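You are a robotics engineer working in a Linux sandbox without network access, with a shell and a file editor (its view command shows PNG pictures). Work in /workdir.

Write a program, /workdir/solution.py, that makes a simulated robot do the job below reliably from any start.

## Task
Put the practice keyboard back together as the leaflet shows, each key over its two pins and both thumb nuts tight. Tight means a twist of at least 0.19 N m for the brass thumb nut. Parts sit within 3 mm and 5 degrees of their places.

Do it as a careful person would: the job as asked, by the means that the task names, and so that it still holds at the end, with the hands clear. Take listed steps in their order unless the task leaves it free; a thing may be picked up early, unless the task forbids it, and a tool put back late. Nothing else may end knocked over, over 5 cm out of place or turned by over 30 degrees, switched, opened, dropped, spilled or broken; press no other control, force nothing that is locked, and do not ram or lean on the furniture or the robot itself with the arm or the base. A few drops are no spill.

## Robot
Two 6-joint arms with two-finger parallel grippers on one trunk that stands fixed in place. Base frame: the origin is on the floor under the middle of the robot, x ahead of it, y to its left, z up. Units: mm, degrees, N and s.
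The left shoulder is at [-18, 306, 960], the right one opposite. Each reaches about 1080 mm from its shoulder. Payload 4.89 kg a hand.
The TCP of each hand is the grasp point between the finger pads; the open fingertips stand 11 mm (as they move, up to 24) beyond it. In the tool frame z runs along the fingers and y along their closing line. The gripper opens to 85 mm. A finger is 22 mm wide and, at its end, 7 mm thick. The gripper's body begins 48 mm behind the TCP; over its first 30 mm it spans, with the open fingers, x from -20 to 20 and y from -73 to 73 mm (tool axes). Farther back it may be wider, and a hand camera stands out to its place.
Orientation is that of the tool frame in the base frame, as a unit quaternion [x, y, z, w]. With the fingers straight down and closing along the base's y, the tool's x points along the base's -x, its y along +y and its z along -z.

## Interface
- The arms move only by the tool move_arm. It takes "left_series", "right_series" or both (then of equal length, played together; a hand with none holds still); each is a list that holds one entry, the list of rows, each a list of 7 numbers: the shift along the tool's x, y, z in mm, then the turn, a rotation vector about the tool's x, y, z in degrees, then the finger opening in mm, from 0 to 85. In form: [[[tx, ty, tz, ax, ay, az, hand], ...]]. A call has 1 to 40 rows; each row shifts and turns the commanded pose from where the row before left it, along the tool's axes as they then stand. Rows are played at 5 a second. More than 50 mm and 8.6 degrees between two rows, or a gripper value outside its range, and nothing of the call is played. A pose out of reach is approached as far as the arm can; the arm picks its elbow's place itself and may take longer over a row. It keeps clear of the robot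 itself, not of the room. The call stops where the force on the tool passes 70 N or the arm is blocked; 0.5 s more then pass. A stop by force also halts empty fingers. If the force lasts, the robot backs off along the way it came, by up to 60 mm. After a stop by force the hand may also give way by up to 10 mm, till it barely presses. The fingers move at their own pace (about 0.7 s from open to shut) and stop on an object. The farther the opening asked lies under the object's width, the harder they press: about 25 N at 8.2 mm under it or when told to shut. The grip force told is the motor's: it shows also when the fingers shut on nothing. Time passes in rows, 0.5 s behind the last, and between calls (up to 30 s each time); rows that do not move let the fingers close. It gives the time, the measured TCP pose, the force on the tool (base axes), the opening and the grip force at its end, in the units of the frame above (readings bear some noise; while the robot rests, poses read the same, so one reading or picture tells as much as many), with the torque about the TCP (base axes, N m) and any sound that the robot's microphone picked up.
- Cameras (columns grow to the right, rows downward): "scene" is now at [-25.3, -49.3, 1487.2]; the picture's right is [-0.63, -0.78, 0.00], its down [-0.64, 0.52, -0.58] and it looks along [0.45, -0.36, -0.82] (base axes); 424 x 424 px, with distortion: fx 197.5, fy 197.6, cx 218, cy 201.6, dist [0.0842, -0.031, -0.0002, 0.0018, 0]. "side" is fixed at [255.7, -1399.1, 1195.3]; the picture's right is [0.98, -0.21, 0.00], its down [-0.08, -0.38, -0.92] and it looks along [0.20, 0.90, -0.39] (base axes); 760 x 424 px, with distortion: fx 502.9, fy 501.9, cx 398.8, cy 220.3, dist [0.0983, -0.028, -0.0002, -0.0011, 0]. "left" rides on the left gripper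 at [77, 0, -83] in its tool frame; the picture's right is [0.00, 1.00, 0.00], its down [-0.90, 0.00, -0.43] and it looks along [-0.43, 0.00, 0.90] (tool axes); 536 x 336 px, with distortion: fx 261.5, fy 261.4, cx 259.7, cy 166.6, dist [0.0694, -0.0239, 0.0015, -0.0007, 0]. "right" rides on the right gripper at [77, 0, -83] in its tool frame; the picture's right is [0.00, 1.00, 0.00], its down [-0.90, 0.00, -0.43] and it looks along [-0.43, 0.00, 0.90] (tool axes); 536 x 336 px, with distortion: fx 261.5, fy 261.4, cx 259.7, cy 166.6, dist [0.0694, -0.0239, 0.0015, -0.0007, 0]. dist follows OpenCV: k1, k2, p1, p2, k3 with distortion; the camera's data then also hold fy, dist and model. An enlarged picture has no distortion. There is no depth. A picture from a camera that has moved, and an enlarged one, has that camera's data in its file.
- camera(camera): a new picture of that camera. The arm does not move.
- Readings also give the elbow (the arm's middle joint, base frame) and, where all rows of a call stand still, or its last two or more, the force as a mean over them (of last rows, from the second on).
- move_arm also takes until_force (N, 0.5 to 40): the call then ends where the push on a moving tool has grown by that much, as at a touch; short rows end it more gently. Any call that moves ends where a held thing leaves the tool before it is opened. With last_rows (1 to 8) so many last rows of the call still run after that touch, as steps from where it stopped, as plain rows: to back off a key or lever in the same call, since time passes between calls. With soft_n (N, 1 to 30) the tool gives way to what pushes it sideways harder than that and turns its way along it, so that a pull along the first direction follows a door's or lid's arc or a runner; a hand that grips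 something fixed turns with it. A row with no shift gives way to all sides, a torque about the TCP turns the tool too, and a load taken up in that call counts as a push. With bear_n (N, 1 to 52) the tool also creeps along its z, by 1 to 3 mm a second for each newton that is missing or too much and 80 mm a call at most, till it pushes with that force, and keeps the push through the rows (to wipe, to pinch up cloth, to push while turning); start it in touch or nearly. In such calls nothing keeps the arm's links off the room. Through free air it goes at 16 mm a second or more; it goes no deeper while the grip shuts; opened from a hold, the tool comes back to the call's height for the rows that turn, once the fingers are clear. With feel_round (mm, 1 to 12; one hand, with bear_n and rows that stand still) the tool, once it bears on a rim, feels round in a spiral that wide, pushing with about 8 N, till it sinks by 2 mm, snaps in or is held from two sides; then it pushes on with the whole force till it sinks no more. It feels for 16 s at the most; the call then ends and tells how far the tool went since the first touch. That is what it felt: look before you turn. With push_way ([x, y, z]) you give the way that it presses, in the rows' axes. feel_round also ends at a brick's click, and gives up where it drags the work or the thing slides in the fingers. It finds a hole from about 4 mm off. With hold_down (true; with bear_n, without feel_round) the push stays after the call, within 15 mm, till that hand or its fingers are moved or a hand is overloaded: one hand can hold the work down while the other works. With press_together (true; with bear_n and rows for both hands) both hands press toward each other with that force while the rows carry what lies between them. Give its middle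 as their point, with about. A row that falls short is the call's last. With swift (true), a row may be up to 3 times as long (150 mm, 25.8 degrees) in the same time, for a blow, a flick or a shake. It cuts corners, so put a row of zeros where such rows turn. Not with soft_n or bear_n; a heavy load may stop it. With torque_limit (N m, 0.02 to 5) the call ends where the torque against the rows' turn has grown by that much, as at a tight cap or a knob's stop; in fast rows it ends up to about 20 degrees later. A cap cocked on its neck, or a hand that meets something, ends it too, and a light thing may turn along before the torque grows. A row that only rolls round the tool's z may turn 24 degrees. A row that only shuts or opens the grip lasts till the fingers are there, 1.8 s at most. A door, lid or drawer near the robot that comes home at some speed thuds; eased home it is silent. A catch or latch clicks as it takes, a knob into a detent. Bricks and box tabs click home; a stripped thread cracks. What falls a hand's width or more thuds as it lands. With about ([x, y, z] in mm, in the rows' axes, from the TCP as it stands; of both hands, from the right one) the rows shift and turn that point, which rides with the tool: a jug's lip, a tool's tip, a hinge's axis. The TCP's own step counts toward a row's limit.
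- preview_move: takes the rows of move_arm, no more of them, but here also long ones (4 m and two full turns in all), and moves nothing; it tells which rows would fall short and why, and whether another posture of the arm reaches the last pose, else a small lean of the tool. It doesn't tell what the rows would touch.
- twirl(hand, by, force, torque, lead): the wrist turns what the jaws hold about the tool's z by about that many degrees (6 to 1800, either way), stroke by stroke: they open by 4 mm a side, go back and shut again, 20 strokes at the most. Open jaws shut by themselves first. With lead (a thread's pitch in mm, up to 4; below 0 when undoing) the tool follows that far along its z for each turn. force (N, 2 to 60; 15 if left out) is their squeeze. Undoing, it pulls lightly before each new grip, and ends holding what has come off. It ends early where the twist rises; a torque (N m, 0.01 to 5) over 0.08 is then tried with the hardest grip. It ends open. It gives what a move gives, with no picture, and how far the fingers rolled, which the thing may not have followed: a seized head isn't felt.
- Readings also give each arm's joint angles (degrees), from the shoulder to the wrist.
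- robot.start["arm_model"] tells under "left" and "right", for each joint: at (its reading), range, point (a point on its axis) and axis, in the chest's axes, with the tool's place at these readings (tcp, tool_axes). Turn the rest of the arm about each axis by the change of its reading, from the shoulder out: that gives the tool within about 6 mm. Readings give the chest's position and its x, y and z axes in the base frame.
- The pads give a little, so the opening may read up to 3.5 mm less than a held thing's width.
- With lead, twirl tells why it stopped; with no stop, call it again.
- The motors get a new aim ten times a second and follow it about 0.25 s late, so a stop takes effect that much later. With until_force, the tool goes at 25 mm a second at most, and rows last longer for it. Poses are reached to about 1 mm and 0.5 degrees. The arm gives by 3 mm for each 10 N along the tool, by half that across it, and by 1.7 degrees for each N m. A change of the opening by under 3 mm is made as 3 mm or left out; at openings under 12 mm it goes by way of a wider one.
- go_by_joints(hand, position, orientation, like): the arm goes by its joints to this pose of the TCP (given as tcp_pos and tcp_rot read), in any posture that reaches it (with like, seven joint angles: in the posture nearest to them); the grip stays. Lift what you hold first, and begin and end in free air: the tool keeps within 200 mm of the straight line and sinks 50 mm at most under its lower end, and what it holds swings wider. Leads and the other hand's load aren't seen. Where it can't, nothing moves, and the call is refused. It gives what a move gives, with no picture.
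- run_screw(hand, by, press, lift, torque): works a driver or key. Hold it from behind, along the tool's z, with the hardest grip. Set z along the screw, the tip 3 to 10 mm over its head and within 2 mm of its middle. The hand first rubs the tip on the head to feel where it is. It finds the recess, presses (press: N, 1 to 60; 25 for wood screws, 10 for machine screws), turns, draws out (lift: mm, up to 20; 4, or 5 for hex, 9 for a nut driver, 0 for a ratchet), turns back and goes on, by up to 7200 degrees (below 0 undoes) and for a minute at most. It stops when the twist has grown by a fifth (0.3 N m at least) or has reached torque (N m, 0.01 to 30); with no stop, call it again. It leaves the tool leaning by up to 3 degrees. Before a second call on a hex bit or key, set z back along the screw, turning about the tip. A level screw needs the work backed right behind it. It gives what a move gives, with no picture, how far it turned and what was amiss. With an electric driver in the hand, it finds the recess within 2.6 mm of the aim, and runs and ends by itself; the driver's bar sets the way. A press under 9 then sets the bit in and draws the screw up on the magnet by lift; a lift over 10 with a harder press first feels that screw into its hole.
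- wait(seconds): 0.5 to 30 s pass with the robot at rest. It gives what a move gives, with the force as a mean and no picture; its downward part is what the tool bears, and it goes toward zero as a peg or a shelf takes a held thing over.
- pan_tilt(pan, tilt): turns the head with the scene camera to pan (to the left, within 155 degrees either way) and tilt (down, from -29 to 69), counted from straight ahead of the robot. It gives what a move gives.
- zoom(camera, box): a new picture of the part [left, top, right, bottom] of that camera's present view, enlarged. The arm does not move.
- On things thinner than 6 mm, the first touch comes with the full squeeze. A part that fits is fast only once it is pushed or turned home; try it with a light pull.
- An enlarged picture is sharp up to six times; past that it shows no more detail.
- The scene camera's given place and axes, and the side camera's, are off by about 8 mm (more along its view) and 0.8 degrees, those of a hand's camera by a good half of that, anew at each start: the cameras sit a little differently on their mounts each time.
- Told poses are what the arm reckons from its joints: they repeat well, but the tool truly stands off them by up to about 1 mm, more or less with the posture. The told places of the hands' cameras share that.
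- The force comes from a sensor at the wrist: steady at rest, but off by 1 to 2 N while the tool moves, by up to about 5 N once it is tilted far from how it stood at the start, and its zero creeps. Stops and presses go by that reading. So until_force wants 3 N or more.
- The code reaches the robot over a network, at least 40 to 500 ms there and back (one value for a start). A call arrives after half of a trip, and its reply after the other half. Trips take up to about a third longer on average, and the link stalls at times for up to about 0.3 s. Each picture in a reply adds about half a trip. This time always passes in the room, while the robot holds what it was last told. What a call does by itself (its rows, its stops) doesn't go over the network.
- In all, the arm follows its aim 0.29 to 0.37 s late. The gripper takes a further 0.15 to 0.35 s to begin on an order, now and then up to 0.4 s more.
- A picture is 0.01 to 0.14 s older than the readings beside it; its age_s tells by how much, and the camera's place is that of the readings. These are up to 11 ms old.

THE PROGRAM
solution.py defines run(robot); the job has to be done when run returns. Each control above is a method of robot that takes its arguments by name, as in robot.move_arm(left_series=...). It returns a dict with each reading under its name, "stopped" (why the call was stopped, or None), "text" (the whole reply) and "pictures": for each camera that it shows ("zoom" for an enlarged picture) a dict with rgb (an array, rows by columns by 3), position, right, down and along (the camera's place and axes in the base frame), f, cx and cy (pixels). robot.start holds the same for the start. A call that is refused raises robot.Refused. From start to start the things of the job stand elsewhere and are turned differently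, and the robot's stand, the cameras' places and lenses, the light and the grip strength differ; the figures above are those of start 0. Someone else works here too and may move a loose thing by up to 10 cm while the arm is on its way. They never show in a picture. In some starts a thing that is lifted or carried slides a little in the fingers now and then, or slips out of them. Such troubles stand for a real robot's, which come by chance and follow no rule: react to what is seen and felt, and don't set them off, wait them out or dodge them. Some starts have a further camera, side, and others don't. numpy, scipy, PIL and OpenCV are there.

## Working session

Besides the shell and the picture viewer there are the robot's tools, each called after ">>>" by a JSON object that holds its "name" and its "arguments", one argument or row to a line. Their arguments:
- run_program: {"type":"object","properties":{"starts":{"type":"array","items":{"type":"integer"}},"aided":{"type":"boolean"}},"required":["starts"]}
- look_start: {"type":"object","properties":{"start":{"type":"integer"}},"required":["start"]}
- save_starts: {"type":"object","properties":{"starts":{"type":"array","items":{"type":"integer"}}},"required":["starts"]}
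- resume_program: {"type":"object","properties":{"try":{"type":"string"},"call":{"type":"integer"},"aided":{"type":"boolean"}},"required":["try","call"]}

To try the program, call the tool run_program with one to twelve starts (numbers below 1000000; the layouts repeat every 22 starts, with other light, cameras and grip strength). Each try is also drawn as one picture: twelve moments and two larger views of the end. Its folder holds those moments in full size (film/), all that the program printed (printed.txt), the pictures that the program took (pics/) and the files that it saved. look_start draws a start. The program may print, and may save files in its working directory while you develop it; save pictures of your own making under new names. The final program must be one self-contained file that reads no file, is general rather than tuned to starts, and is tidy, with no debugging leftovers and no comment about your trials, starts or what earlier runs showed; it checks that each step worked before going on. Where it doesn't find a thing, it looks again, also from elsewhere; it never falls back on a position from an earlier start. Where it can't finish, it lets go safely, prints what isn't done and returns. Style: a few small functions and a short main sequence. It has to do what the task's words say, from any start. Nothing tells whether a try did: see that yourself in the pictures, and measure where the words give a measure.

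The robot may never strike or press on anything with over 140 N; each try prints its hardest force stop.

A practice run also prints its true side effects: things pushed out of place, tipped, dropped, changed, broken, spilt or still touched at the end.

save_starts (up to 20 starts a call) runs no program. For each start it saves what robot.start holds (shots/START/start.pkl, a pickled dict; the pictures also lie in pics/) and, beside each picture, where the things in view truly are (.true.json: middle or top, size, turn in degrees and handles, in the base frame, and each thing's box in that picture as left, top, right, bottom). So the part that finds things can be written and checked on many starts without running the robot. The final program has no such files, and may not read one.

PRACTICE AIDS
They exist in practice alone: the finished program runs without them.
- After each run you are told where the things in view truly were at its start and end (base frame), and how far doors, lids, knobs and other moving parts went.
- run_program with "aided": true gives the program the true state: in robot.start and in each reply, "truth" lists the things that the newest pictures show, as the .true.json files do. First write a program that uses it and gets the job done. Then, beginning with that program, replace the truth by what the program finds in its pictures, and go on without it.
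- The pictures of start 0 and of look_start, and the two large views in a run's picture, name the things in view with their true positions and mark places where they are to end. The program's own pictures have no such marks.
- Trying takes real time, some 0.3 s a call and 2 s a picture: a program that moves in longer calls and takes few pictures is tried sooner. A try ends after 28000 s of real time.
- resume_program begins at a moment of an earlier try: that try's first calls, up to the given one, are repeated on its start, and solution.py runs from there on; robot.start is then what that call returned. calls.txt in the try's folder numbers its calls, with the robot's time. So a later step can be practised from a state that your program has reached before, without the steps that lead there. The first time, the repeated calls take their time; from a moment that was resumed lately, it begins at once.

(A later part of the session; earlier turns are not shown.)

View /workdir/view/m.png

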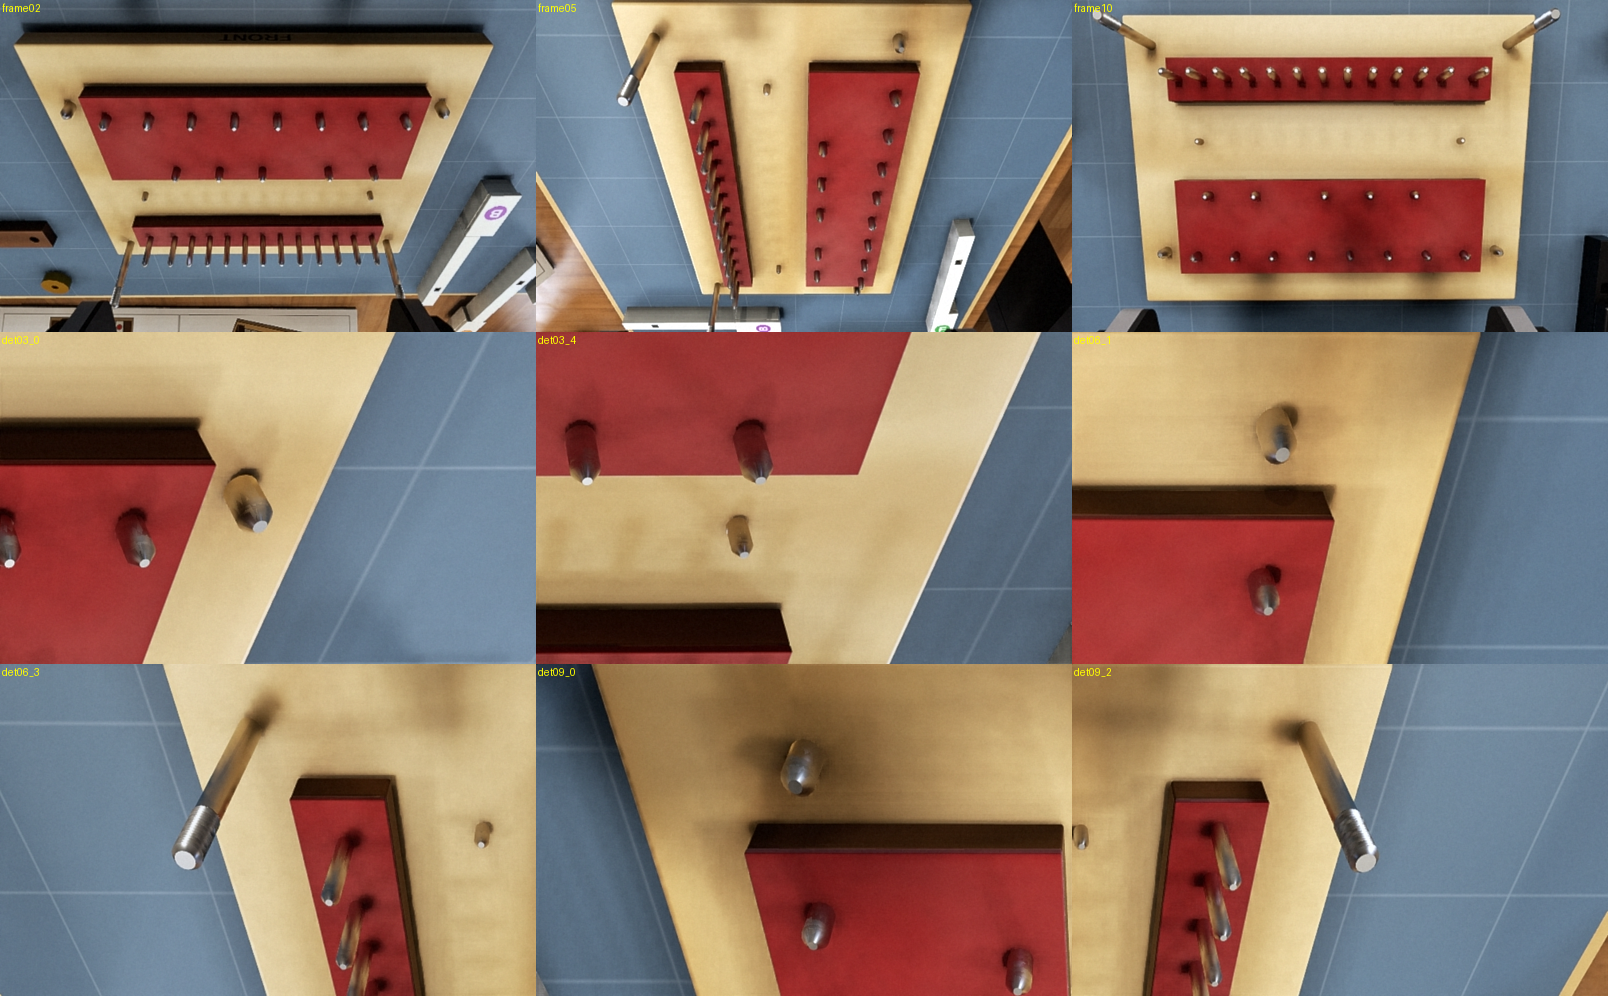

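View /workdir/view/m2.png

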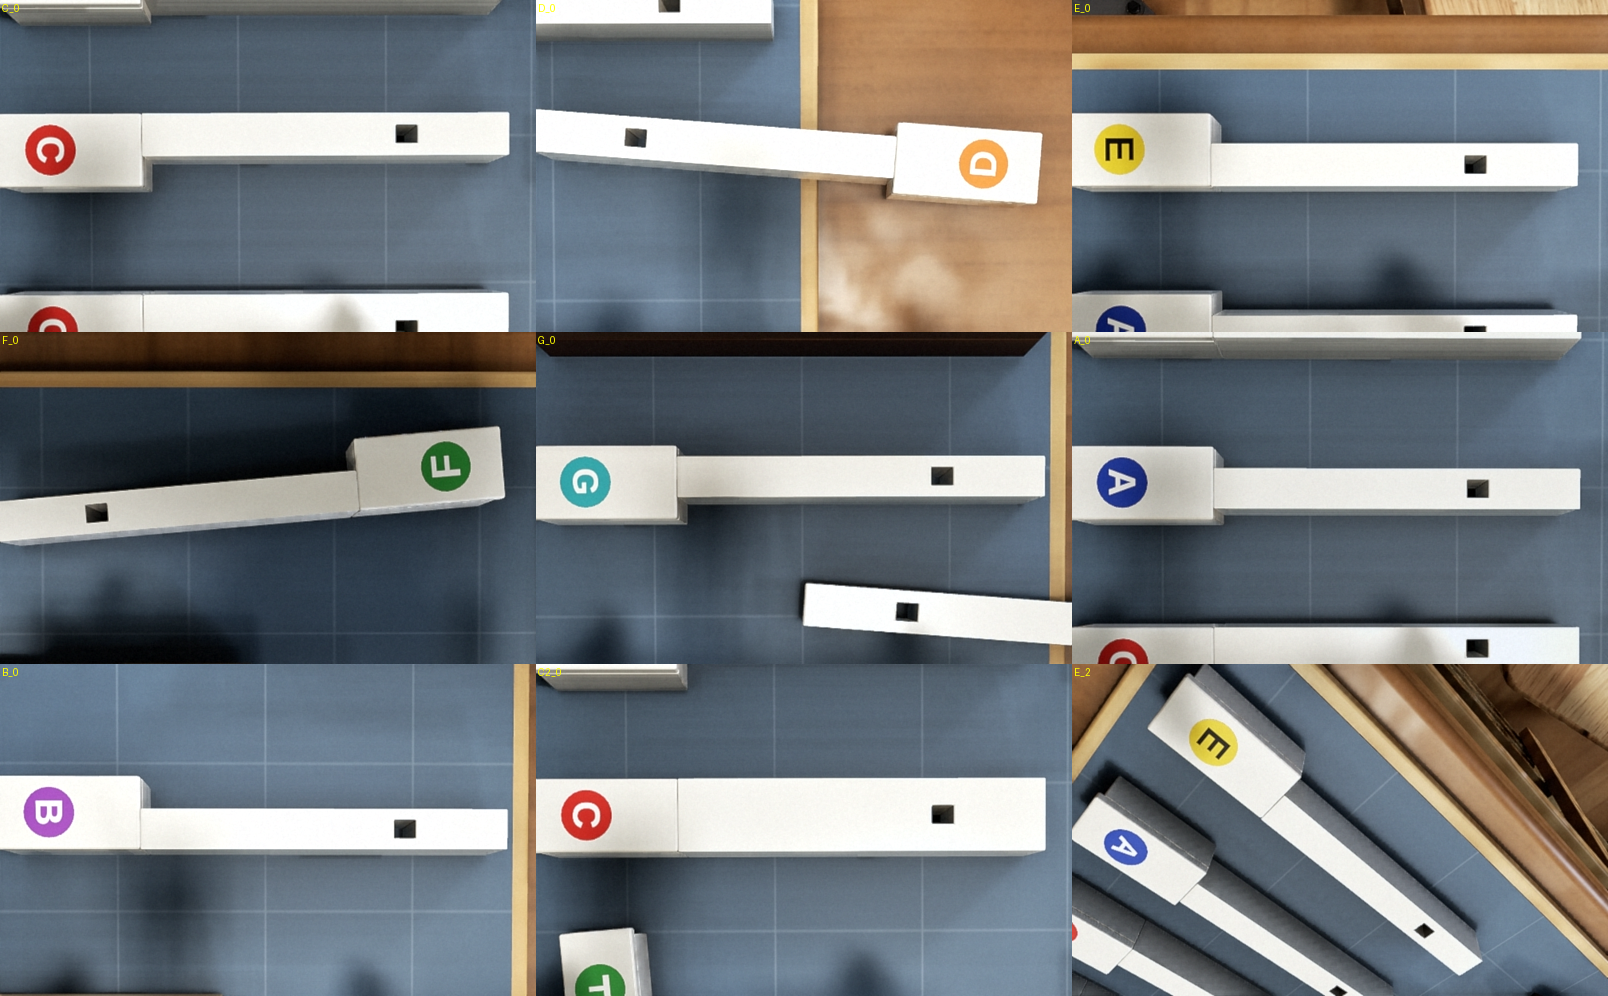

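View /workdir/view/m3.png

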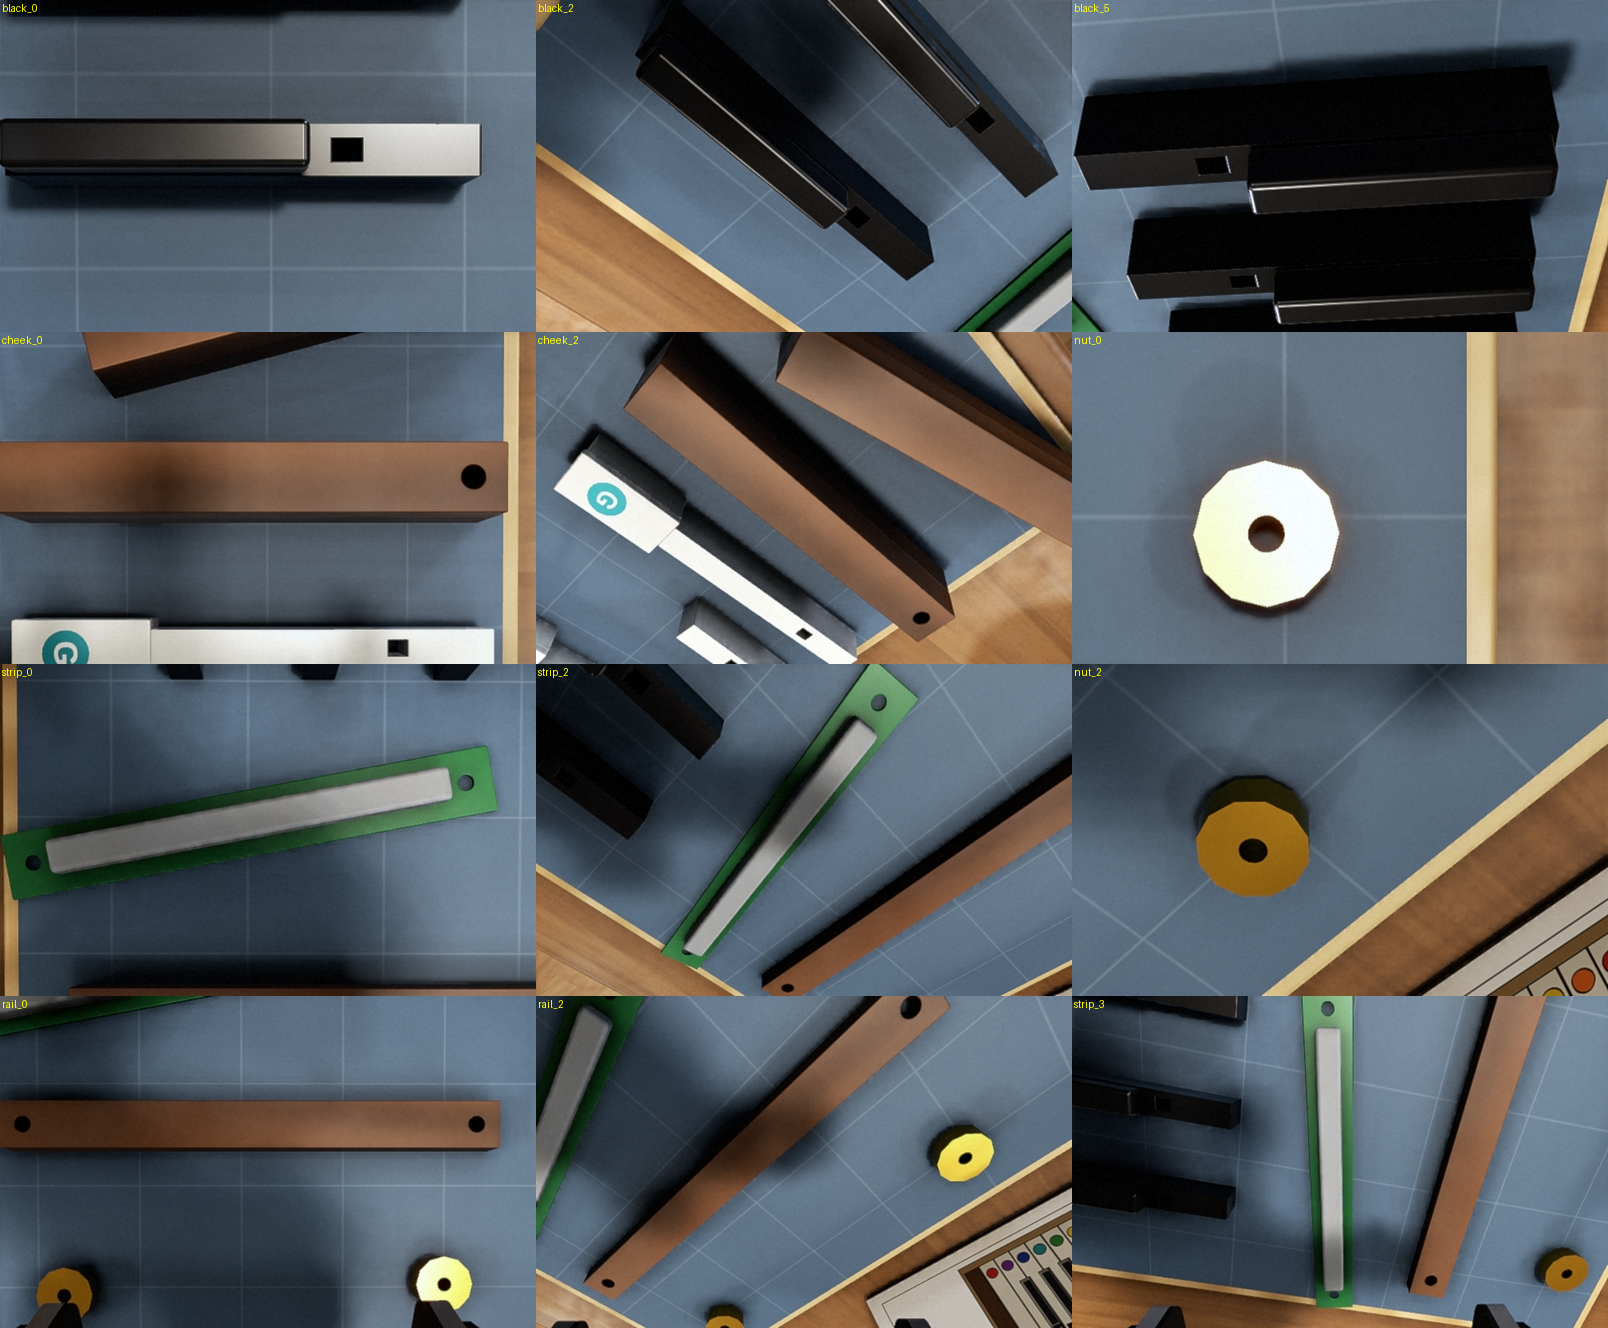

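```bash
cd /workdir; cat > tools/meas.py <<'E'
import numpy as np,cv2,pickle,glob
from scipy.spatial.transform import Rotation as Rot
from scipy.optimize import least_squares
from scipy.ndimage import map_coordinates,gaussian_filter1d
from PIL import Image
np.set_printoptions(precision=2,suppress=True,linewidth=170)
def T6(v):
    T=np.eye(4);T[:3,:3]=Rot.from_rotvec(v[3:6],degrees=True).as_matrix();T[:3,3]=v[:3];return T
def v6(T): return np.r_[T[:3,3],Rot.from_matrix(T[:3,:3]).as_rotvec(degrees=True)]
inv=np.linalg.inv
def camT(p):
    T=np.eye(4);T[:3,:3]=Rot.from_matrix(np.array([p['right'],p['down'],p['along']]).T).as_matrix();T[:3,3]=p['position'];return T
def ap(T,P): return P@T[:3,:3].T+T[:3,3]
def proj(p,T,P):
    q=ap(T,np.asarray(P,float));return q[...,:2]/q[...,2:]*p['f']+[p['cx'],p['cy']]
def boxedges(b,n=24):
    x0,x1,y0,y1,z0,z1=b;c=[(x0,y0),(x1,y0),(x1,y1),(x0,y1)];N=[(0,-1,0),(1,0,0),(0,1,0),(-1,0,0)];out=[]
    t=np.linspace(.06,.94,n)[:,None]
    for i in range(4):
        a,b_=c[i],c[(i+1)%4]
        for A,B,n1,n2,tt in[((*a,z1),(*b_,z1),N[i],(0,0,1),t),((*a,z0),(*b_,z0),N[i],(0,0,-1),t[::2]),((*a,z0),(*a,z1),N[i],N[i-1],t[4:-4:5])]:
            A=np.array(A,float);B=np.array(B,float);k=len(tt)
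            out.append(np.c_[A+(B-A)*tt,np.tile((B-A)/np.linalg.norm(B-A),(k,1)),np.tile(n1,(k,1)),np.tile(n2,(k,1))])
    return np.vstack(out)
def hidden(P,c,boxes):
    h=np.zeros(len(P),bool)
    for b in boxes:
        lo=np.array(b[0::2])+.05;hi=np.array(b[1::2])-.05;d=c-P+1e-9
        t0=(lo-P)/d;t1=(hi-P)/d
        h|=np.maximum(np.minimum(t0,t1).max(1),0)<np.minimum(np.maximum(t0,t1).min(1),1)
    return h
def search(p,T,E,boxes,r):
    c=inv(T)[:3,3];P=E[:,:3];v=c-P;v/=np.linalg.norm(v,axis=1)[:,None]
    a=(v*E[:,6:9]).sum(1);b=(v*E[:,9:12]).sum(1)
    ok=(np.maximum(a,b)>.25)&~hidden(P,c,boxes)
    uv=proj(p,T,P);d=proj(p,T,P+E[:,3:6]*.1)-uv;d/=np.linalg.norm(d,axis=1)[:,None];n=d[:,::-1]*[1,-1]
    H,W=p['rgb'].shape[:2];ok&=(uv>4).all(1)&(uv<[W-5,H-5]).all(1)
    s=np.arange(-r-1,r+1.01,.25);im=p['rgb'].astype(np.float32);pr=0
    for o in(-2,-1,0,1,2):
        q=(uv[:,None]+n[:,None]*s[:,None]+d[:,None]*o).astype(np.float32)
        pr=pr+cv2.remap(im,q[...,0],q[...,1],cv2.INTER_CUBIC,borderMode=cv2.BORDER_REPLICATE)/5
    g=np.linalg.norm(gaussian_filter1d(pr,2.5,axis=1,order=1),axis=2)*4
    k=g[:,3:-3].argmax(1)+3;i=np.arange(len(k));g0,g1,g2=g[i,k-1],g[i,k],g[i,k+1]
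    ok&=(g1>8)&(g1>=g0)&(g1>=g2)
    off=s[k]+.25*.5*(g0-g2)/np.minimum(g0-2*g1+g2,-1e-6)
    return np.where(ok)[0],(uv+n*off[:,None])[ok],n[ok]
def draw(p,T,P,sc=2,col=(0,255,0),im=None):
    if im is None: im=cv2.resize(p['rgb'],None,fx=sc,fy=sc,interpolation=cv2.INTER_CUBIC)
    for u in proj(p,T,P): cv2.circle(im,tuple(int(round(x)) for x in (u+.5)*sc-.5),1,col,-1)
    return im
def ortho(p,T,z,x0,x1,y0,y1,res):
    X,Y=np.meshgrid(np.arange(x0,x1,res),np.arange(y0,y1,res));uv=proj(p,T,np.stack([X,Y,X*0+z],-1)).astype(np.float32)
    return cv2.remap(p['rgb'],uv[...,0],uv[...,1],cv2.INTER_CUBIC)
def load(pat): return [pickle.load(open(f,'rb')) for f in sorted(glob.glob(pat))]
E
cat > tools/m_frame.py <<'E'
import sys;sys.path.insert(0,'tools')
from meas import *
V=load('runs/006_start0/frame*.pkl')
for p in V[:4]:
    Tt=np.eye(4);Tt[:3,:3]=p['tR'];Tt[:3,3]=p['tp'];print(v6(inv(Tt)@camT(p)),p['box'],p['f'],p['cx'],p['cy'])
def boxes(d): return [(-122,122,-88,88,0,d[0]),(-d[1],d[1],d[2],d[3],d[0],d[4]),(-d[5],d[5],d[6],d[7],d[0],d[8])]
def model(d): return np.vstack([boxedges(b) for b in boxes(d)])
x=np.r_[479,-527,759,0,0,-90,5,0,0,0,0,0,12,94,-66,-8,22,94,38,62,22]
def Ts(x): return [inv(camT(p)@T6(x[6:12]))@T6(x[:6]) for p in V]
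for r in(20,14,10,6,4,3,2):
    M=[search(p,T,model(x[12:]),boxes(x[12:]),r) for p,T in zip(V,Ts(x))]
    def res(x):
        E=model(x[12:]);return np.concatenate([((proj(p,T,E[i,:3])-q)*n).sum(1) for p,T,(i,q,n) in zip(V,Ts(x),M)])
    x=least_squares(res,x,loss='cauchy',f_scale=r/5).x;print(r,x,np.median(abs(res(x))))
T0=Ts(x)
y=np.r_[x[12:],np.zeros(6*len(V))]
for r in(3,2,2):
    TT=lambda y:[T@T6(y[9+6*k:15+6*k]) for k,T in enumerate(T0)]
    M=[search(p,T,model(y),boxes(y),r) for p,T in zip(V,TT(y))]
    def res(y):
        E=model(y);return np.concatenate([((proj(p,T,E[i,:3])-q)*n).sum(1) for p,T,(i,q,n) in zip(V,TT(y),M)])
    y=least_squares(res,y,loss='cauchy',f_scale=.3).x;print(y[:9],np.median(abs(res(y))))
print(y[9:].reshape(-1,6))
pickle.dump((x,y,TT(y)),open('tools/frame_fit.pkl','wb'))
Image.fromarray(np.vstack([draw(V[k],TT(y)[k],model(y)[M[k][0],:3]) for k in(2,5)])).save('view/m.png')
E
python3 tools/m_frame.py
```

```text
[ 76.5    0.1  -82.5  -19.92 -19.99  88.46] [92, 21, 427, 222] 428.6 267.9 238.1
[ 76.8    0.49 -82.06 -19.99 -20.    88.5 ] [126, 30, 391, 224] 452.1 269.7 232.8
[ 76.19   0.1  -82.34 -19.89 -19.95  88.5 ] [69, 20, 451, 202] 378.0 267.2 240.0
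[ 76.26   0.26 -82.63 -20.02 -19.87  88.55] [108, 0, 384, 251] 351.4 285.3 219.2
20 [ 478.46 -527.57  778.32    0.36    0.14  -90.89    5.      5.73   -1.91    0.13    0.25    0.97   -0.78   95.42  -67.13   -7.47    8.51   95.83   36.74   63.23    5.91] 0.6873933912597134
14 [ 478.88 -527.63  784.94    3.86   -3.26  -91.36    5.76    9.23   -0.76    0.84    0.02    1.44    1.24   95.9   -68.32   -7.7     2.89   95.87   35.96   62.38   -5.21] 0.9637372995403498
10 [ 478.59 -527.52  777.35    0.31    0.16  -91.02    4.87    3.9    -1.7    -0.24    0.26    1.06   -0.1    94.54  -66.6    -7.76   10.97   94.65   37.64   37.07   -5.21] 0.306567112360153
6 [ 478.7  -527.28  776.55   -0.52    0.41  -90.68    4.98    3.16   -1.09   -0.35    0.29    0.73    0.     93.94  -66.25   -8.02   12.07   94.65   37.64   37.07   -5.21] 0.20503608276570381
4 [ 478.65 -527.28  776.83   -0.14    0.17  -90.76    4.87    3.12   -1.38   -0.37    0.3     0.84   -0.1    94.01  -66.2    -7.94   12.08   94.65   37.64   37.07   -5.21] 0.1749161609085032
3 [ 478.75 -527.3   776.39   -0.49    0.52  -90.75    4.86    3.13   -0.97   -0.36    0.29    0.82   -0.05   93.85  -66.25   -8.1    12.3    94.65   37.64   37.07   -5.21] 0.18679493777133663
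2 [ 478.63 -527.28  776.92   -0.11    0.12  -90.96    4.84    2.98   -1.41   -0.39    0.27    1.04   -0.16   94.02  -66.21   -7.85   11.98   94.65   37.64   37.07   -5.21] 0.15473417268010875
[       0.03       93.9       -66.22       -8.16       12.71  -852322.73 -2049959.54  6406909.69   -76912.87] 0.08787522414834587
[     310.16      113.43      -48.6        21.49      -20.46  -852328.94 -2049966.25  6406903.56   -76920.23] 0.07814109891786984
[     310.16      113.43      -48.6        21.49      -20.46  -852328.94 -2049966.25  6406903.56   -76920.23] nan
[[  1.17 -15.43 -17.16  -0.38   0.19   0.05]
 [  1.16 -38.29 -23.29  -1.39   0.27  -0.17]
 [  0.63   5.2   -5.99  -0.27   0.25   0.06]
 [-14.88 -21.46 -25.99   0.06   0.49   0.04]
 [  3.6  -30.42 -32.01   0.42  -0.03   0.  ]
 [-40.96 -30.21 -11.37  -0.24  -0.22   0.08]
 [  5.19 -27.21 -27.84   0.44  -0.77  -0.01]
 [ 18.19 -31.44 -24.7   -0.28   0.46  -0.08]
 [ 39.08 -31.19  -9.91   0.43   0.24   0.03]
 [  7.36 -35.62 -25.77  -0.65   3.1   -0.36]
 [ -2.34 -32.17 -23.52  -0.39  -1.17   0.08]]
numpy/_core/fromnumeric.py:3860: RuntimeWarning: Mean of empty slice.
  return _methods._mean(a, axis=axis, dtype=dtype,
numpy/_core/_methods.py:144: RuntimeWarning: invalid value encountered in scalar divide
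  ret = ret.dtype.type(ret / rcount)
```

```bash
cd /workdir; python3 - <<'E'
s=open('tools/m_frame.py').read()
s=s.replace("for r in(20,14,10,6,4,3,2):","""def corners(b): return [(b[1],b[2],b[5]),(b[0],b[2],b[5]),(b[0],b[3],b[5]),(b[1],b[3],b[5])]
man={2:np.array([(15,44),(493,45),(400,253),(118,254),(80,97),(431,97),(402,179),(112,180),(133,227),(383,227),(376,246),(140,246)]),
10:np.array([(1515,298),(1147,300),(1124,15),(1535,15),(1480,271),(1181,273),(1175,180),(1485,180),(1490,101),(1168,101),(1165,58),(1492,58)])-[1072,0],
5:np.array([(970,3),(890,293),(702,293),(612,3),(920,71),(873,287),(806,286),(808,71),(721,71),(750,286),(722,286),(674,71)])-[536,0]}
def r0(x):
    P=np.array(sum([corners(b) for b in boxes(x[12:])],[]));T=Ts(x)
    return np.concatenate([(proj(V[k],T[k],P)-man[k]).ravel() for k in man]+[[x[2]-759]])
x=least_squares(r0,x).x;print(x,abs(r0(x)).max())
for r in(5,4,3,2):""")
open('tools/m_frame.py','w').write(s)
E
python3 tools/m_frame.py
```

```text
[ 76.5    0.1  -82.5  -19.92 -19.99  88.46] [92, 21, 427, 222] 428.6 267.9 238.1
[ 76.8    0.49 -82.06 -19.99 -20.    88.5 ] [126, 30, 391, 224] 452.1 269.7 232.8
[ 76.19   0.1  -82.34 -19.89 -19.95  88.5 ] [69, 20, 451, 202] 378.0 267.2 240.0
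[ 76.26   0.26 -82.63 -20.02 -19.87  88.55] [108, 0, 384, 251] 351.4 285.3 219.2
[ 479.34 -527.29  759.      0.19    0.12  -90.53    4.4     2.48   -0.74   -0.27    0.37    0.54   15.77   94.2   -66.26   -8.29   28.13   94.07   38.     61.87   28.24] 2.0328105412729087
5 [ 478.56 -527.3   762.96   -0.03    0.09  -90.74    4.96    2.73   -1.53   -0.44    0.29    0.79   13.83   94.09  -66.2    -7.85   25.9    94.     37.65   61.83   26.13] 0.19022705892828823
4 [ 478.57 -527.31  763.01   -0.04    0.11  -90.72    5.01    2.77   -1.44   -0.43    0.28    0.78   13.74   94.04  -66.18   -7.88   25.89   93.97   37.6    61.79   26.12] 0.1920934044249037
3 [ 478.57 -527.31  763.     -0.06    0.12  -90.7     4.94    2.82   -1.46   -0.42    0.3     0.76   13.77   94.03  -66.19   -7.89   25.93   93.97   37.92   61.79   26.16] 0.18207979963685658
2 [ 478.58 -527.32  762.98   -0.07    0.12  -90.64    4.88    2.82   -1.44   -0.42    0.32    0.7    13.76   94.02  -66.2    -7.82   25.93   93.98   38.05   61.78   26.17] 0.16420459874307763
[ 14.04  93.98 -66.12  -8.06  26.41  93.89  38.07  61.79  26.58] 0.08441590366355523
[ 14.06  94.   -66.12  -8.04  26.39  93.91  38.1   61.8   26.57] 0.08100005531968016
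[ 14.05  93.99 -66.12  -8.04  26.39  93.9   38.1   61.8   26.57] 0.0808545989341194
[[ 0.13 -0.18 -0.14  0.07 -0.07 -0.02]
 [-0.42  0.02 -0.41  0.05 -0.21  0.03]
 [-0.    0.2  -0.5  -0.02  0.13  0.01]
 [ 0.02 -0.03 -0.27  0.21 -0.02 -0.02]
 [-0.02 -0.13 -0.26  0.3   0.02  0.04]
 [ 0.18  0.22 -0.31 -0.09 -0.06 -0.01]
 [-0.04 -0.27 -0.25  0.14 -0.12  0.02]
 [-0.06  0.02 -0.36  0.01 -0.09  0.01]
 [ 0.03 -0.04 -0.46  0.09 -0.08 -0.03]
 [ 0.16 -0.09 -0.2   0.06  0.09  0.  ]
 [ 0.05 -0.01 -0.21  0.09  0.16  0.01]]
```

```bash
cd /workdir; cat > tools/m_frame2.py <<'E'
import sys;sys.path.insert(0,'tools')
from meas import *
V=load('runs/006_start0/frame*.pkl')
x,y,TT=pickle.load(open('tools/frame_fit.pkl','rb'))
B=[(-122,122,-88,88,0,14),(-94,94,-66,-8,14,26.5),(-94,94,38,62,14,26.5)]
E=np.vstack([boxedges(b) for b in B]);E=E[(E[:,11]==1)]
M=[search(p,T,E,B,2) for p,T in zip(V,TT)]
def pp(p,x):
    k=p['f']/261.5
    return dict(f=p['f']*(1+x[12]/100),cx=p['cx']+k*x[13]+x[15]*(k-1),cy=p['cy']+k*x[14]+x[15]*(k-1))
def res(x): return np.concatenate([((proj(pp(p,x),inv(camT(p)@T6(x[6:12]))@T6(x[:6]),E[i,:3])-q)*n).sum(1) for p,(i,q,n) in zip(V,M)])
x0=np.r_[x[:12],0,0,0,0]
for free in (list(range(12)),list(range(13)),list(range(15))):
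    def f(z):
        x=x0.copy();x[free]=z;return res(x)
    z=least_squares(f,x0[free],loss='cauchy',f_scale=.4);print(z.x,np.median(abs(z.fun)))
# free poses, intrinsics
def res2(z):
    x=np.r_[np.zeros(12),z[:3],0]
    return np.concatenate([((proj(pp(p,x),T@T6(z[3+6*k:9+6*k]),E[i,:3])-q)*n).sum(1) for k,(p,T,(i,q,n)) in enumerate(zip(V,TT,M))])
z=least_squares(res2,np.zeros(3+6*len(V)),loss='cauchy',f_scale=.3);print(z.x[:3],np.median(abs(z.fun)))
for p,T in zip(V,TT): print(v6(camT(p)@T6(x[6:12])@T), v6(camT(p)@T))
E
python3 tools/m_frame2.py
```

```text
[ 478.5  -527.31  762.55    0.      0.02  -90.65    4.89    2.77   -1.33   -0.42    0.32    0.71] 0.19752196402124458
[ 478.5  -527.31  762.53    0.      0.03  -90.65    4.89    2.77   -1.66   -0.42    0.32    0.71    0.13] 0.1945547048513034
[ 478.5  -527.31  762.53    0.      0.03  -90.66    4.85    2.77   -1.71   -0.43    0.29    0.71    0.14   -0.17    0.04] 0.19680186071843694
[ 0.58 -0.31  1.24] 0.09999950518808925
[ 478.39 -527.45  762.85   -0.07    0.01  -90.66] [ 474.55 -534.44  759.86   -0.87   -0.13  -90.16]
[ 478.6  -526.9   762.57   -0.2    -0.08  -90.61] [ 473.71 -533.94  761.42   -0.78   -0.02  -89.91]
[ 478.77 -527.32  762.49    0.02    0.24  -90.63] [ 476.54 -534.36  758.21   -0.89   -0.02  -90.43]
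[ 478.54 -527.34  762.72    0.08   -0.07  -90.66] [ 482.79 -534.55  759.64   -0.2    -0.82  -90.16]
[ 478.44 -527.3   762.72    0.18   -0.1   -90.6 ] [ 485.81 -532.37  761.17    0.16   -0.73  -89.93]
[ 478.79 -527.5   762.68   -0.19    0.14  -90.65] [ 486.13 -529.94  758.21    0.07   -0.77  -90.45]
[ 478.31 -527.27  762.74   -0.06   -0.09  -90.62] [ 469.9  -529.14  760.42   -0.61    0.38  -90.03]
[ 478.6  -527.26  762.62   -0.14    0.04  -90.63] [ 471.3  -523.17  759.54   -0.28    0.83  -90.13]
[ 478.54 -527.35  762.53   -0.07   -0.01  -90.67] [ 471.18 -524.92  758.07   -0.33    0.9   -90.47]
[ 478.48 -527.48  762.78    0.05    0.14  -90.64] [ 477.33 -518.98  760.43    0.55    0.65  -90.05]
[ 478.57 -527.37  762.77    0.12    0.17  -90.63] [ 483.21 -520.27  760.85    0.8     0.19  -90.  ]
```

```bash
cd /workdir; cat > tools/m_pins.py <<'E'
import sys;sys.path.insert(0,'tools')
from meas import *
V=load('runs/006_start0/frame*.pkl')
x,y,TT=pickle.load(open('tools/frame_fit.pkl','rb'))
Rs=[]
for p in V:
    b=p['rgb'][...,2].astype(np.float32);Rs.append(cv2.GaussianBlur(b,(0,0),1)-cv2.GaussianBlur(b,(0,0),4))
def find(c,r):
    for st,rr in((.5,r),(.1,(1,1,1.5))):
        G=np.stack(np.meshgrid(*[np.arange(-a,a+.01,st) for a in rr]),-1).reshape(-1,3)+c;s=0
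        for p,T,R in zip(V,TT,Rs): s=s+map_coordinates(R,proj(p,T,G).T[::-1],order=3 if st<.2 else 1)
        c=G[s.argmax()]
    return c,round(s.max()/len(V))
for i in range(8): print('wf',*find([-82.25+23.5*i,-55,36],(4,5,6)))
for X in(-75,-45,-4,24,51): print('bf',*find([X,-15,36],(5,5,6)))
for X in(-87,-73,-59,-45,-31,-17,-3,10,23,37,50,64,82): print('bal',*find([X,50,52],(4,4,10)))
for X in(-80,80): print('peg',*find([X,15,22],(5,5,6)))
for X in(-107,107): print('dowel',*find([X,-55,27],(5,5,8)));print('stud',*find([X,70,77],(5,5,8)))
E
python3 tools/m_pins.py
```

```text
wf [-82.65 -54.    37.  ] 72
wf [-59.05 -54.1   36.9 ] 87
wf [-35.45 -54.1   37.1 ] 84
wf [-11.85 -54.1   37.1 ] 75
wf [ 11.65 -54.1   37.1 ] 57
wf [ 35.25 -54.    37.  ] 61
wf [ 58.75 -54.    36.8 ] 72
wf [ 82.15 -53.9   37.  ] 65
bf [-73.1 -17.   37.2] 84
bf [-44.8 -17.   37.4] 92
bf [ -3.4 -16.9  37.3] 82
bf [ 23.4 -16.9  37.5] 79
bf [ 50.3 -16.9  37.4] 81
bal [-87.   50.1  53.8] 66
bal [-73.   50.1  53.8] 86
bal [-58.9  50.1  53.9] 84
bal [-44.7  50.2  53.6] 82
bal [-30.6  50.1  53.8] 81
bal [-16.8  50.2  53.6] 84
bal [-3.4 50.1 53.8] 82
bal [10.1 50.2 53.6] 82
bal [23.5 50.2 53.6] 83
bal [36.9 50.1 53.8] 85
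bal [50.3 50.2 53.6] 76
bal [63.7 50.1 54. ] 71
bal [82.2 50.1 53.8] 55
peg [-80.1  15.   23.5] 31
peg [80.1 15.  23.6] 19
dowel [-106.5  -53.9   25.3] 41
stud [-107.3   72.4   73.2] 39
dowel [105.5 -53.7  25.8] 20
stud [104.   72.2  73.6] 45
```

```bash
cd /workdir; cat > tools/m_det.py <<'E'
import sys;sys.path.insert(0,'tools')
from meas import *
x,y,TT=pickle.load(open('tools/frame_fit.pkl','rb'))
out=[]
def side(name,k,X,Y,z0,z1):
    p=load(f'runs/006_start0/{name}.pkl')[0];T=TT[k];c=inv(T)[:3,3];d=np.array([X,Y])-c[:2];el=np.degrees(np.arctan2(c[2]-z1,np.linalg.norm(d)));d/=np.linalg.norm(d);n=d[::-1]*[1,-1]
    U,Z=np.meshgrid(np.arange(-6,6,.05),np.arange(z0+30,z0,-.05)[:600]);uv=proj(p,T,np.stack([X+U*n[0],Y+U*n[1],Z],-1)).astype(np.float32)
    im=cv2.remap(p['rgb'],uv[...,0],uv[...,1],cv2.INTER_CUBIC)
    for z in range(0,30): cv2.line(im,(0,600-z*20),(10,600-z*20),(0,255,0));z%2==0 and cv2.putText(im,str(z+z0),(12,604-z*20),0,.4,(0,255,0))
    for u in range(-5,6): cv2.line(im,(120+u*20,0),(120+u*20,10 if u else 30),(0,255,0))
    print(name,el,n);out.append(im)
side('det03_4',2,-72.85,-17,20,37);side('det03_4',2,-80,15,10,23);side('det03_0',2,-106,-54,10,25);side('det06_3',5,106,72,52,76);side('det09_2',8,-106,72,52,76);side('det06_3',5,82.25,50,28,53)
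Image.fromarray(np.hstack(out)).save('view/m.png')
H=T6([4.9,2.2,-1.3,-.42,.45,.35]);out=[]
for n,c,yaw,z in[('black_0',(374,-899),-90,20),('black_0',(374,-899),-90,31),('G_0',(576,-236),-90,20),('cheek_0',(576,-180),-90,34),('strip_0',(482,-876),10,3),('rail_0',(565,-820),0,10),('nut_0',(635,-720),0,12)]:
    p=load(f'runs/006_start0/{n}.pkl')[0];T=inv(camT(p)@H)@T6([*c,759.5,0,0,yaw+90])
    im=ortho(p,T,z,-125,125,-20,20,1/6)
    for u in range(-120,121,2): cv2.line(im,(750+u*6,0),(750+u*6,5 if u%10 else 14),(0,255,0));u%10==0 and cv2.putText(im,str(u),(740+u*6,26),0,.4,(0,255,0))
    out.append(im)
Image.fromarray(np.vstack(out)).save('view/m2.png')
E
python3 tools/m_det.py
```

```text
det03_4 45.46738484906663 [0.92 0.4 ]
det03_4 42.750862482624996 [0.93 0.37]
det03_0 49.76840470787428 [0.76 0.65]
det06_3 53.888221222788275 [0.62 0.78]
det09_2 54.813318173659084 [ 0.59 -0.81]
det06_3 55.487210720906425 [0.41 0.91]
```

View /workdir/view/m.png

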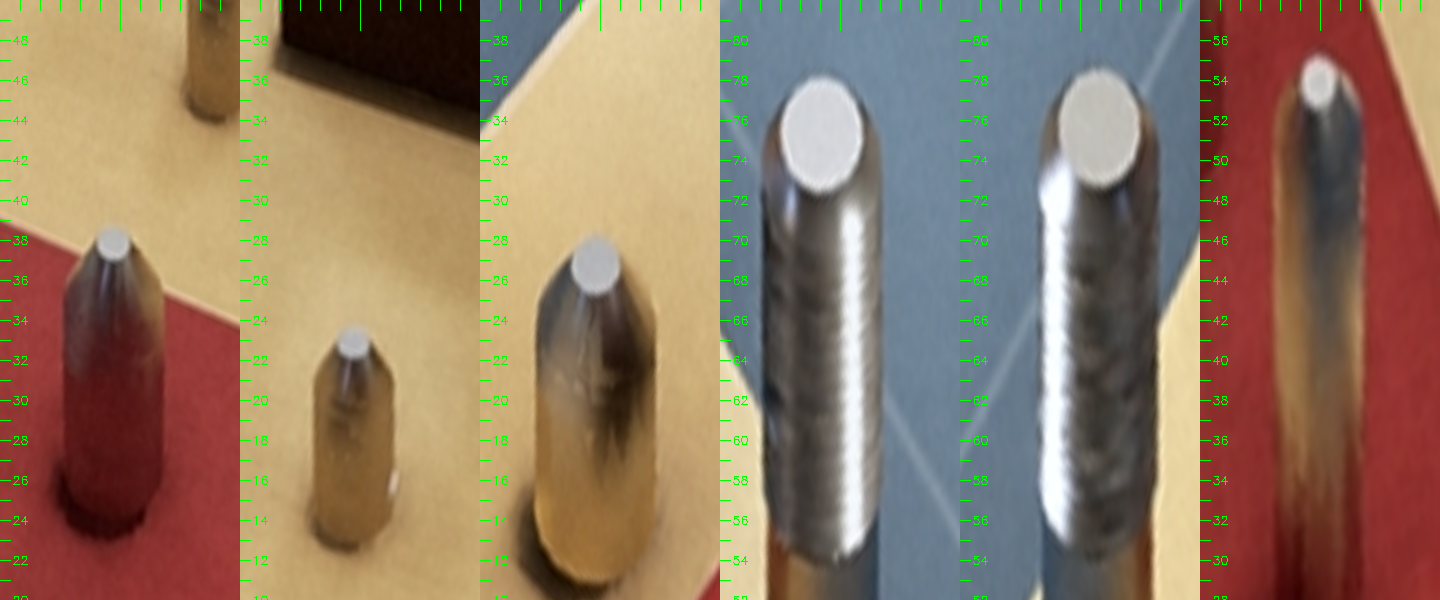

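View /workdir/view/m2.png

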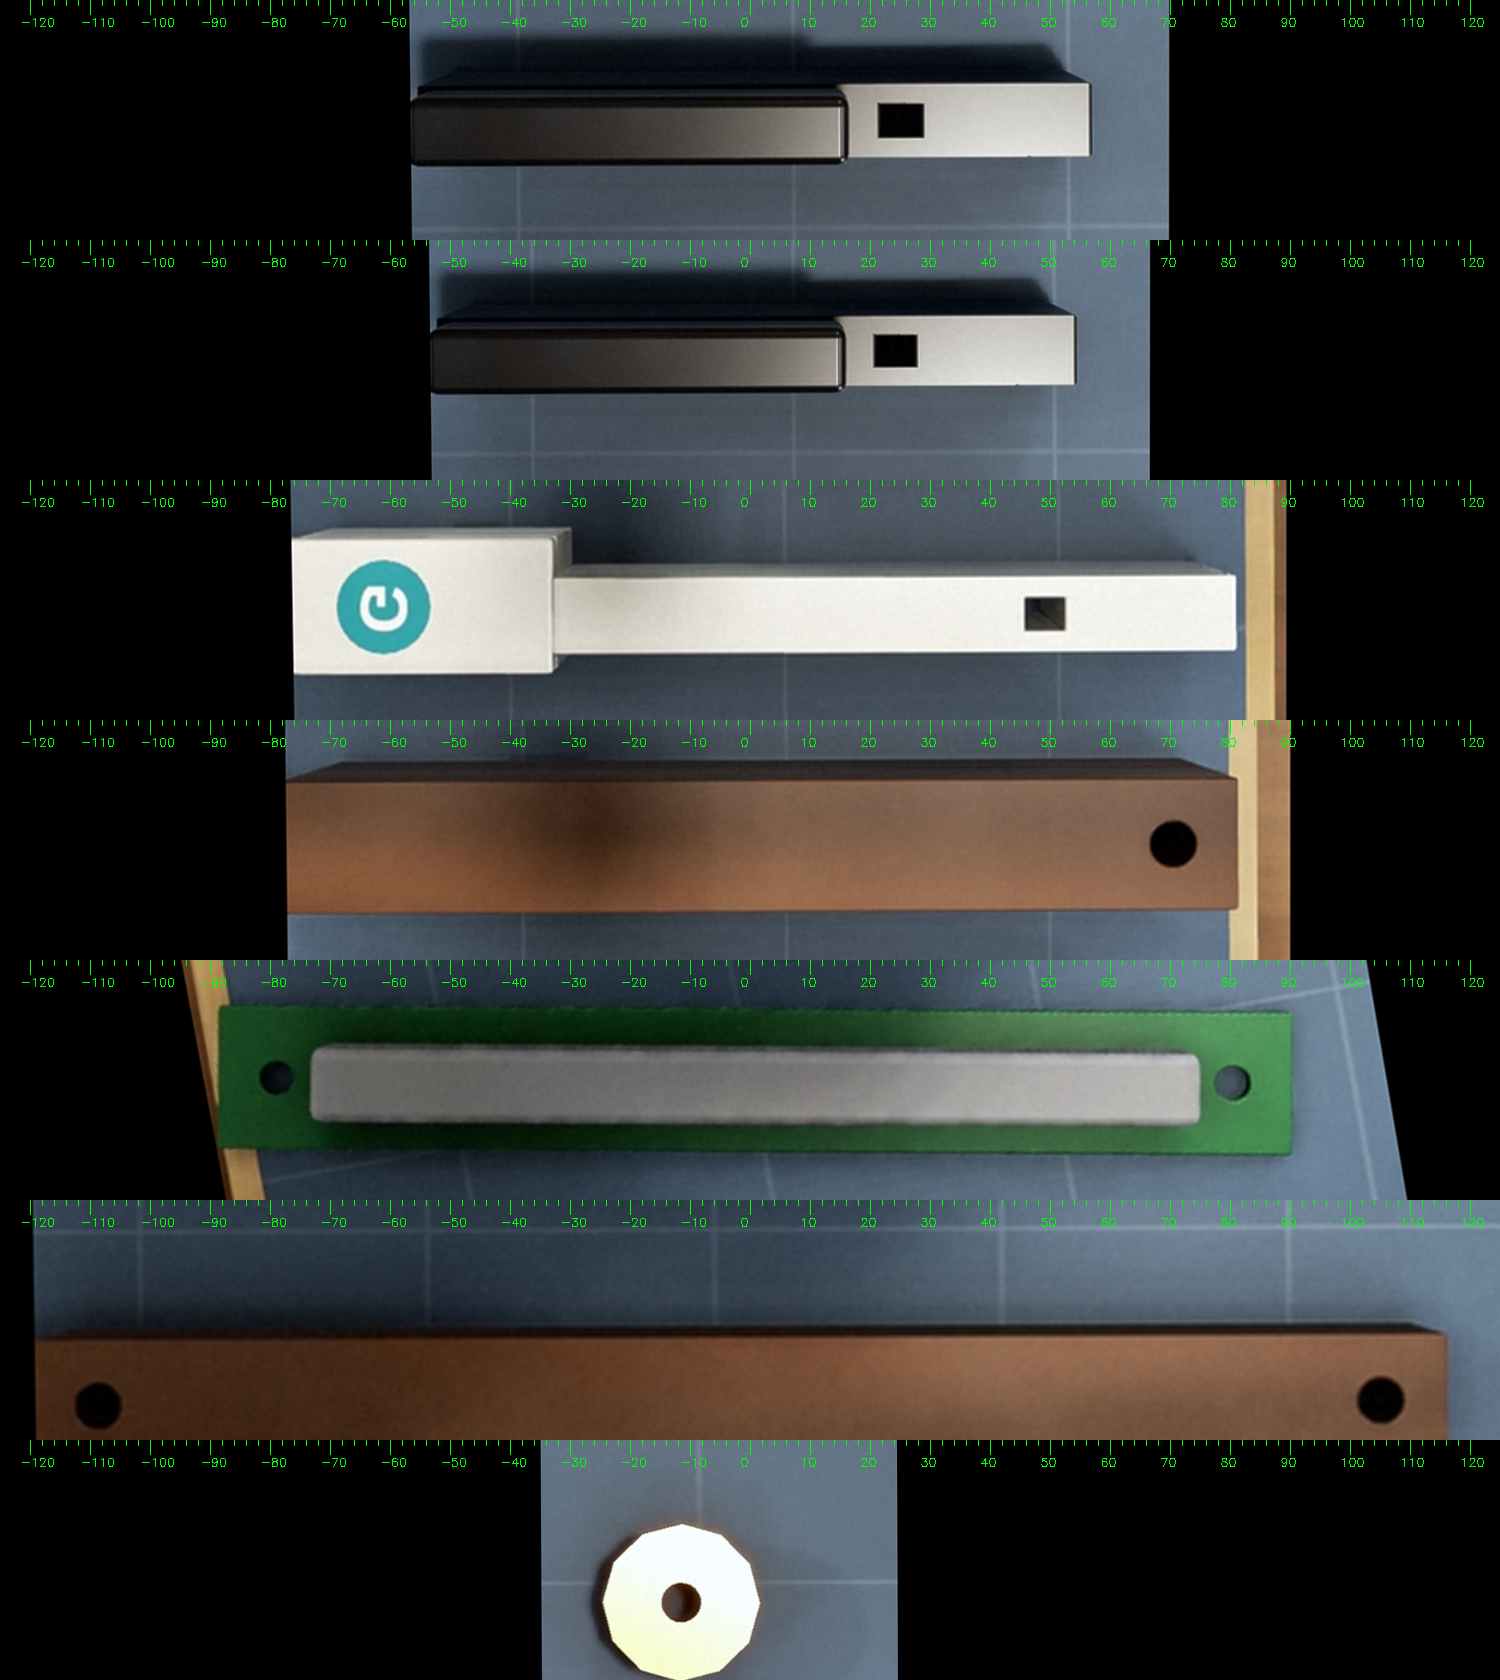

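```bash
cd /workdir; cat > tools/lay.py <<'E'
import json,numpy as np,cv2
from PIL import Image
ims=[]
for i in range(24):
    t=json.load(open(f'shots/{i}/pics/000_scene.true.json'))['things']
    c=np.mean([x['centre'][:2] for x in t],0);s=.36
    im=np.full((330,400,3),120,np.uint8);P=lambda q:tuple(int(v*16) for v in(200-(q[1]-c[1])*s,165-(q[0]-c[0])*s))
    for b,col in(((60,-420),(255,0,0)),((60,420),(0,0,255))):
        for r in(300,880): cv2.circle(im,P(b),int(r*s*16),col,1,16,4)
    for x in t:
        a=np.radians(x['yaw']);R=np.array([[np.cos(a),-np.sin(a)],[np.sin(a),np.cos(a)]])
        q=[P(R@(np.array(k)*x['size'][:2])/2+x['centre'][:2]) for k in((-1,-1),(1,-1),(1,1),(-1,1))]
        n=x['name'];col=(0,0,0) if 'black' in n else (230,200,120) if 'frame' in n else (0,200,0) if 'strip' in n else (130,60,0) if 'cheek' in n else (255,255,255)
        cv2.fillConvexPoly(im,np.array(q),col,16,4);cv2.line(im,q[0],q[1],(255,0,255),2,16,4)
        if x['tilt'] or x['foot_top_z'][0]!=759: print(i,x)
    cv2.putText(im,str(i),(5,25),0,.8,(255,255,0),2);im[-1]=im[:,-1]=0;ims.append(im)
Image.fromarray(np.vstack([np.hstack(ims[r*4:r*4+4]) for r in range(6)])).save('view/m.png')
E
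python3 tools/lay.py
```

```text
3 {'name': 'orange dot key', 'centre': [638.0, -407.0, 768.0], 'size': [22.0, 160.0, 20.0], 'yaw': 98.0, 'tilt': 6, 'foot_top_z': [750.0, 786.0], 'box': [176, 150, 200, 168]}
9 {'name': 'teal dot key', 'centre': [384.0, 181.0, 760.0], 'size': [22.0, 160.0, 20.0], 'yaw': 46.0, 'tilt': 90, 'foot_top_z': [747.0, 774.0], 'box': [158, 224, 185, 250]}
10 {'name': 'teal dot key', 'centre': [516.0, -142.0, 760.0], 'size': [22.0, 160.0, 20.0], 'yaw': 96.0, 'tilt': 0, 'foot_top_z': [750.0, 770.0], 'box': [138, 212, 165, 237]}
11 {'name': 'purple dot key', 'centre': [847.0, 99.0, 767.0], 'size': [23.0, 160.0, 20.0], 'yaw': 91.0, 'tilt': 5, 'foot_top_z': [750.0, 784.0], 'box': [176, 167, 180, 186]}
13 {'name': 'contact strip', 'centre': [748.0, -341.0, 761.0], 'size': [180.0, 24.0, 11.0], 'yaw': 135.0, 'tilt': 32, 'foot_top_z': [750.0, 772.0], 'box': [289, 171, 315, 192]}
13 {'name': 'cheek block', 'centre': [631.0, 373.0, 767.0], 'size': [22.0, 160.0, 34.0], 'yaw': -133.0, 'tilt': 0, 'foot_top_z': [750.0, 784.0], 'box': [132, 176, 167, 201]}
14 {'name': 'yellow dot key', 'centre': [288.0, 233.0, 761.0], 'size': [23.0, 160.0, 20.0], 'yaw': -168.0, 'tilt': 90, 'foot_top_z': [750.0, 773.0], 'box': [157, 221, 181, 255]}
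16 {'name': 'teal dot key', 'centre': [620.0, 260.0, 769.0], 'size': [22.0, 160.0, 20.0], 'yaw': 147.0, 'tilt': 7, 'foot_top_z': [750.0, 789.0], 'box': [141, 176, 169, 190]}
16 {'name': 'blue dot key', 'centre': [295.0, 166.0, 760.0], 'size': [22.0, 160.0, 20.0], 'yaw': -47.0, 'tilt': 0, 'foot_top_z': [750.0, 770.0], 'box': [156, 230, 186, 261]}
17 {'name': 'black key', 'centre': [401.0, -1022.0, 756.0], 'size': [12.0, 113.0, 32.0], 'yaw': 94.0, 'tilt': 90, 'foot_top_z': [750.0, 762.0], 'box': [290, 139, 312, 150]}
19 {'name': 'orange dot key', 'centre': [663.0, -357.0, 766.0], 'size': [22.0, 160.0, 20.0], 'yaw': -80.0, 'tilt': 4, 'foot_top_z': [750.0, 782.0], 'box': [151, 169, 178, 188]}
20 {'name': 'teal dot key', 'centre': [586.0, 358.0, 760.0], 'size': [22.0, 160.0, 20.0], 'yaw': 92.0, 'tilt': 0, 'foot_top_z': [750.0, 770.0], 'box': [127, 175, 135, 204]}
21 {'name': 'teal dot key', 'centre': [704.0, 168.0, 766.0], 'size': [22.0, 160.0, 20.0], 'yaw': -45.0, 'tilt': 4, 'foot_top_z': [750.0, 782.0], 'box': [172, 177, 195, 194]}
21 {'name': 'cheek block', 'centre': [637.0, 196.0, 775.0], 'size': [22.0, 160.0, 34.0], 'yaw': 111.0, 'tilt': 6, 'foot_top_z': [750.0, 800.0], 'box': [171, 182, 183, 208]}
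```

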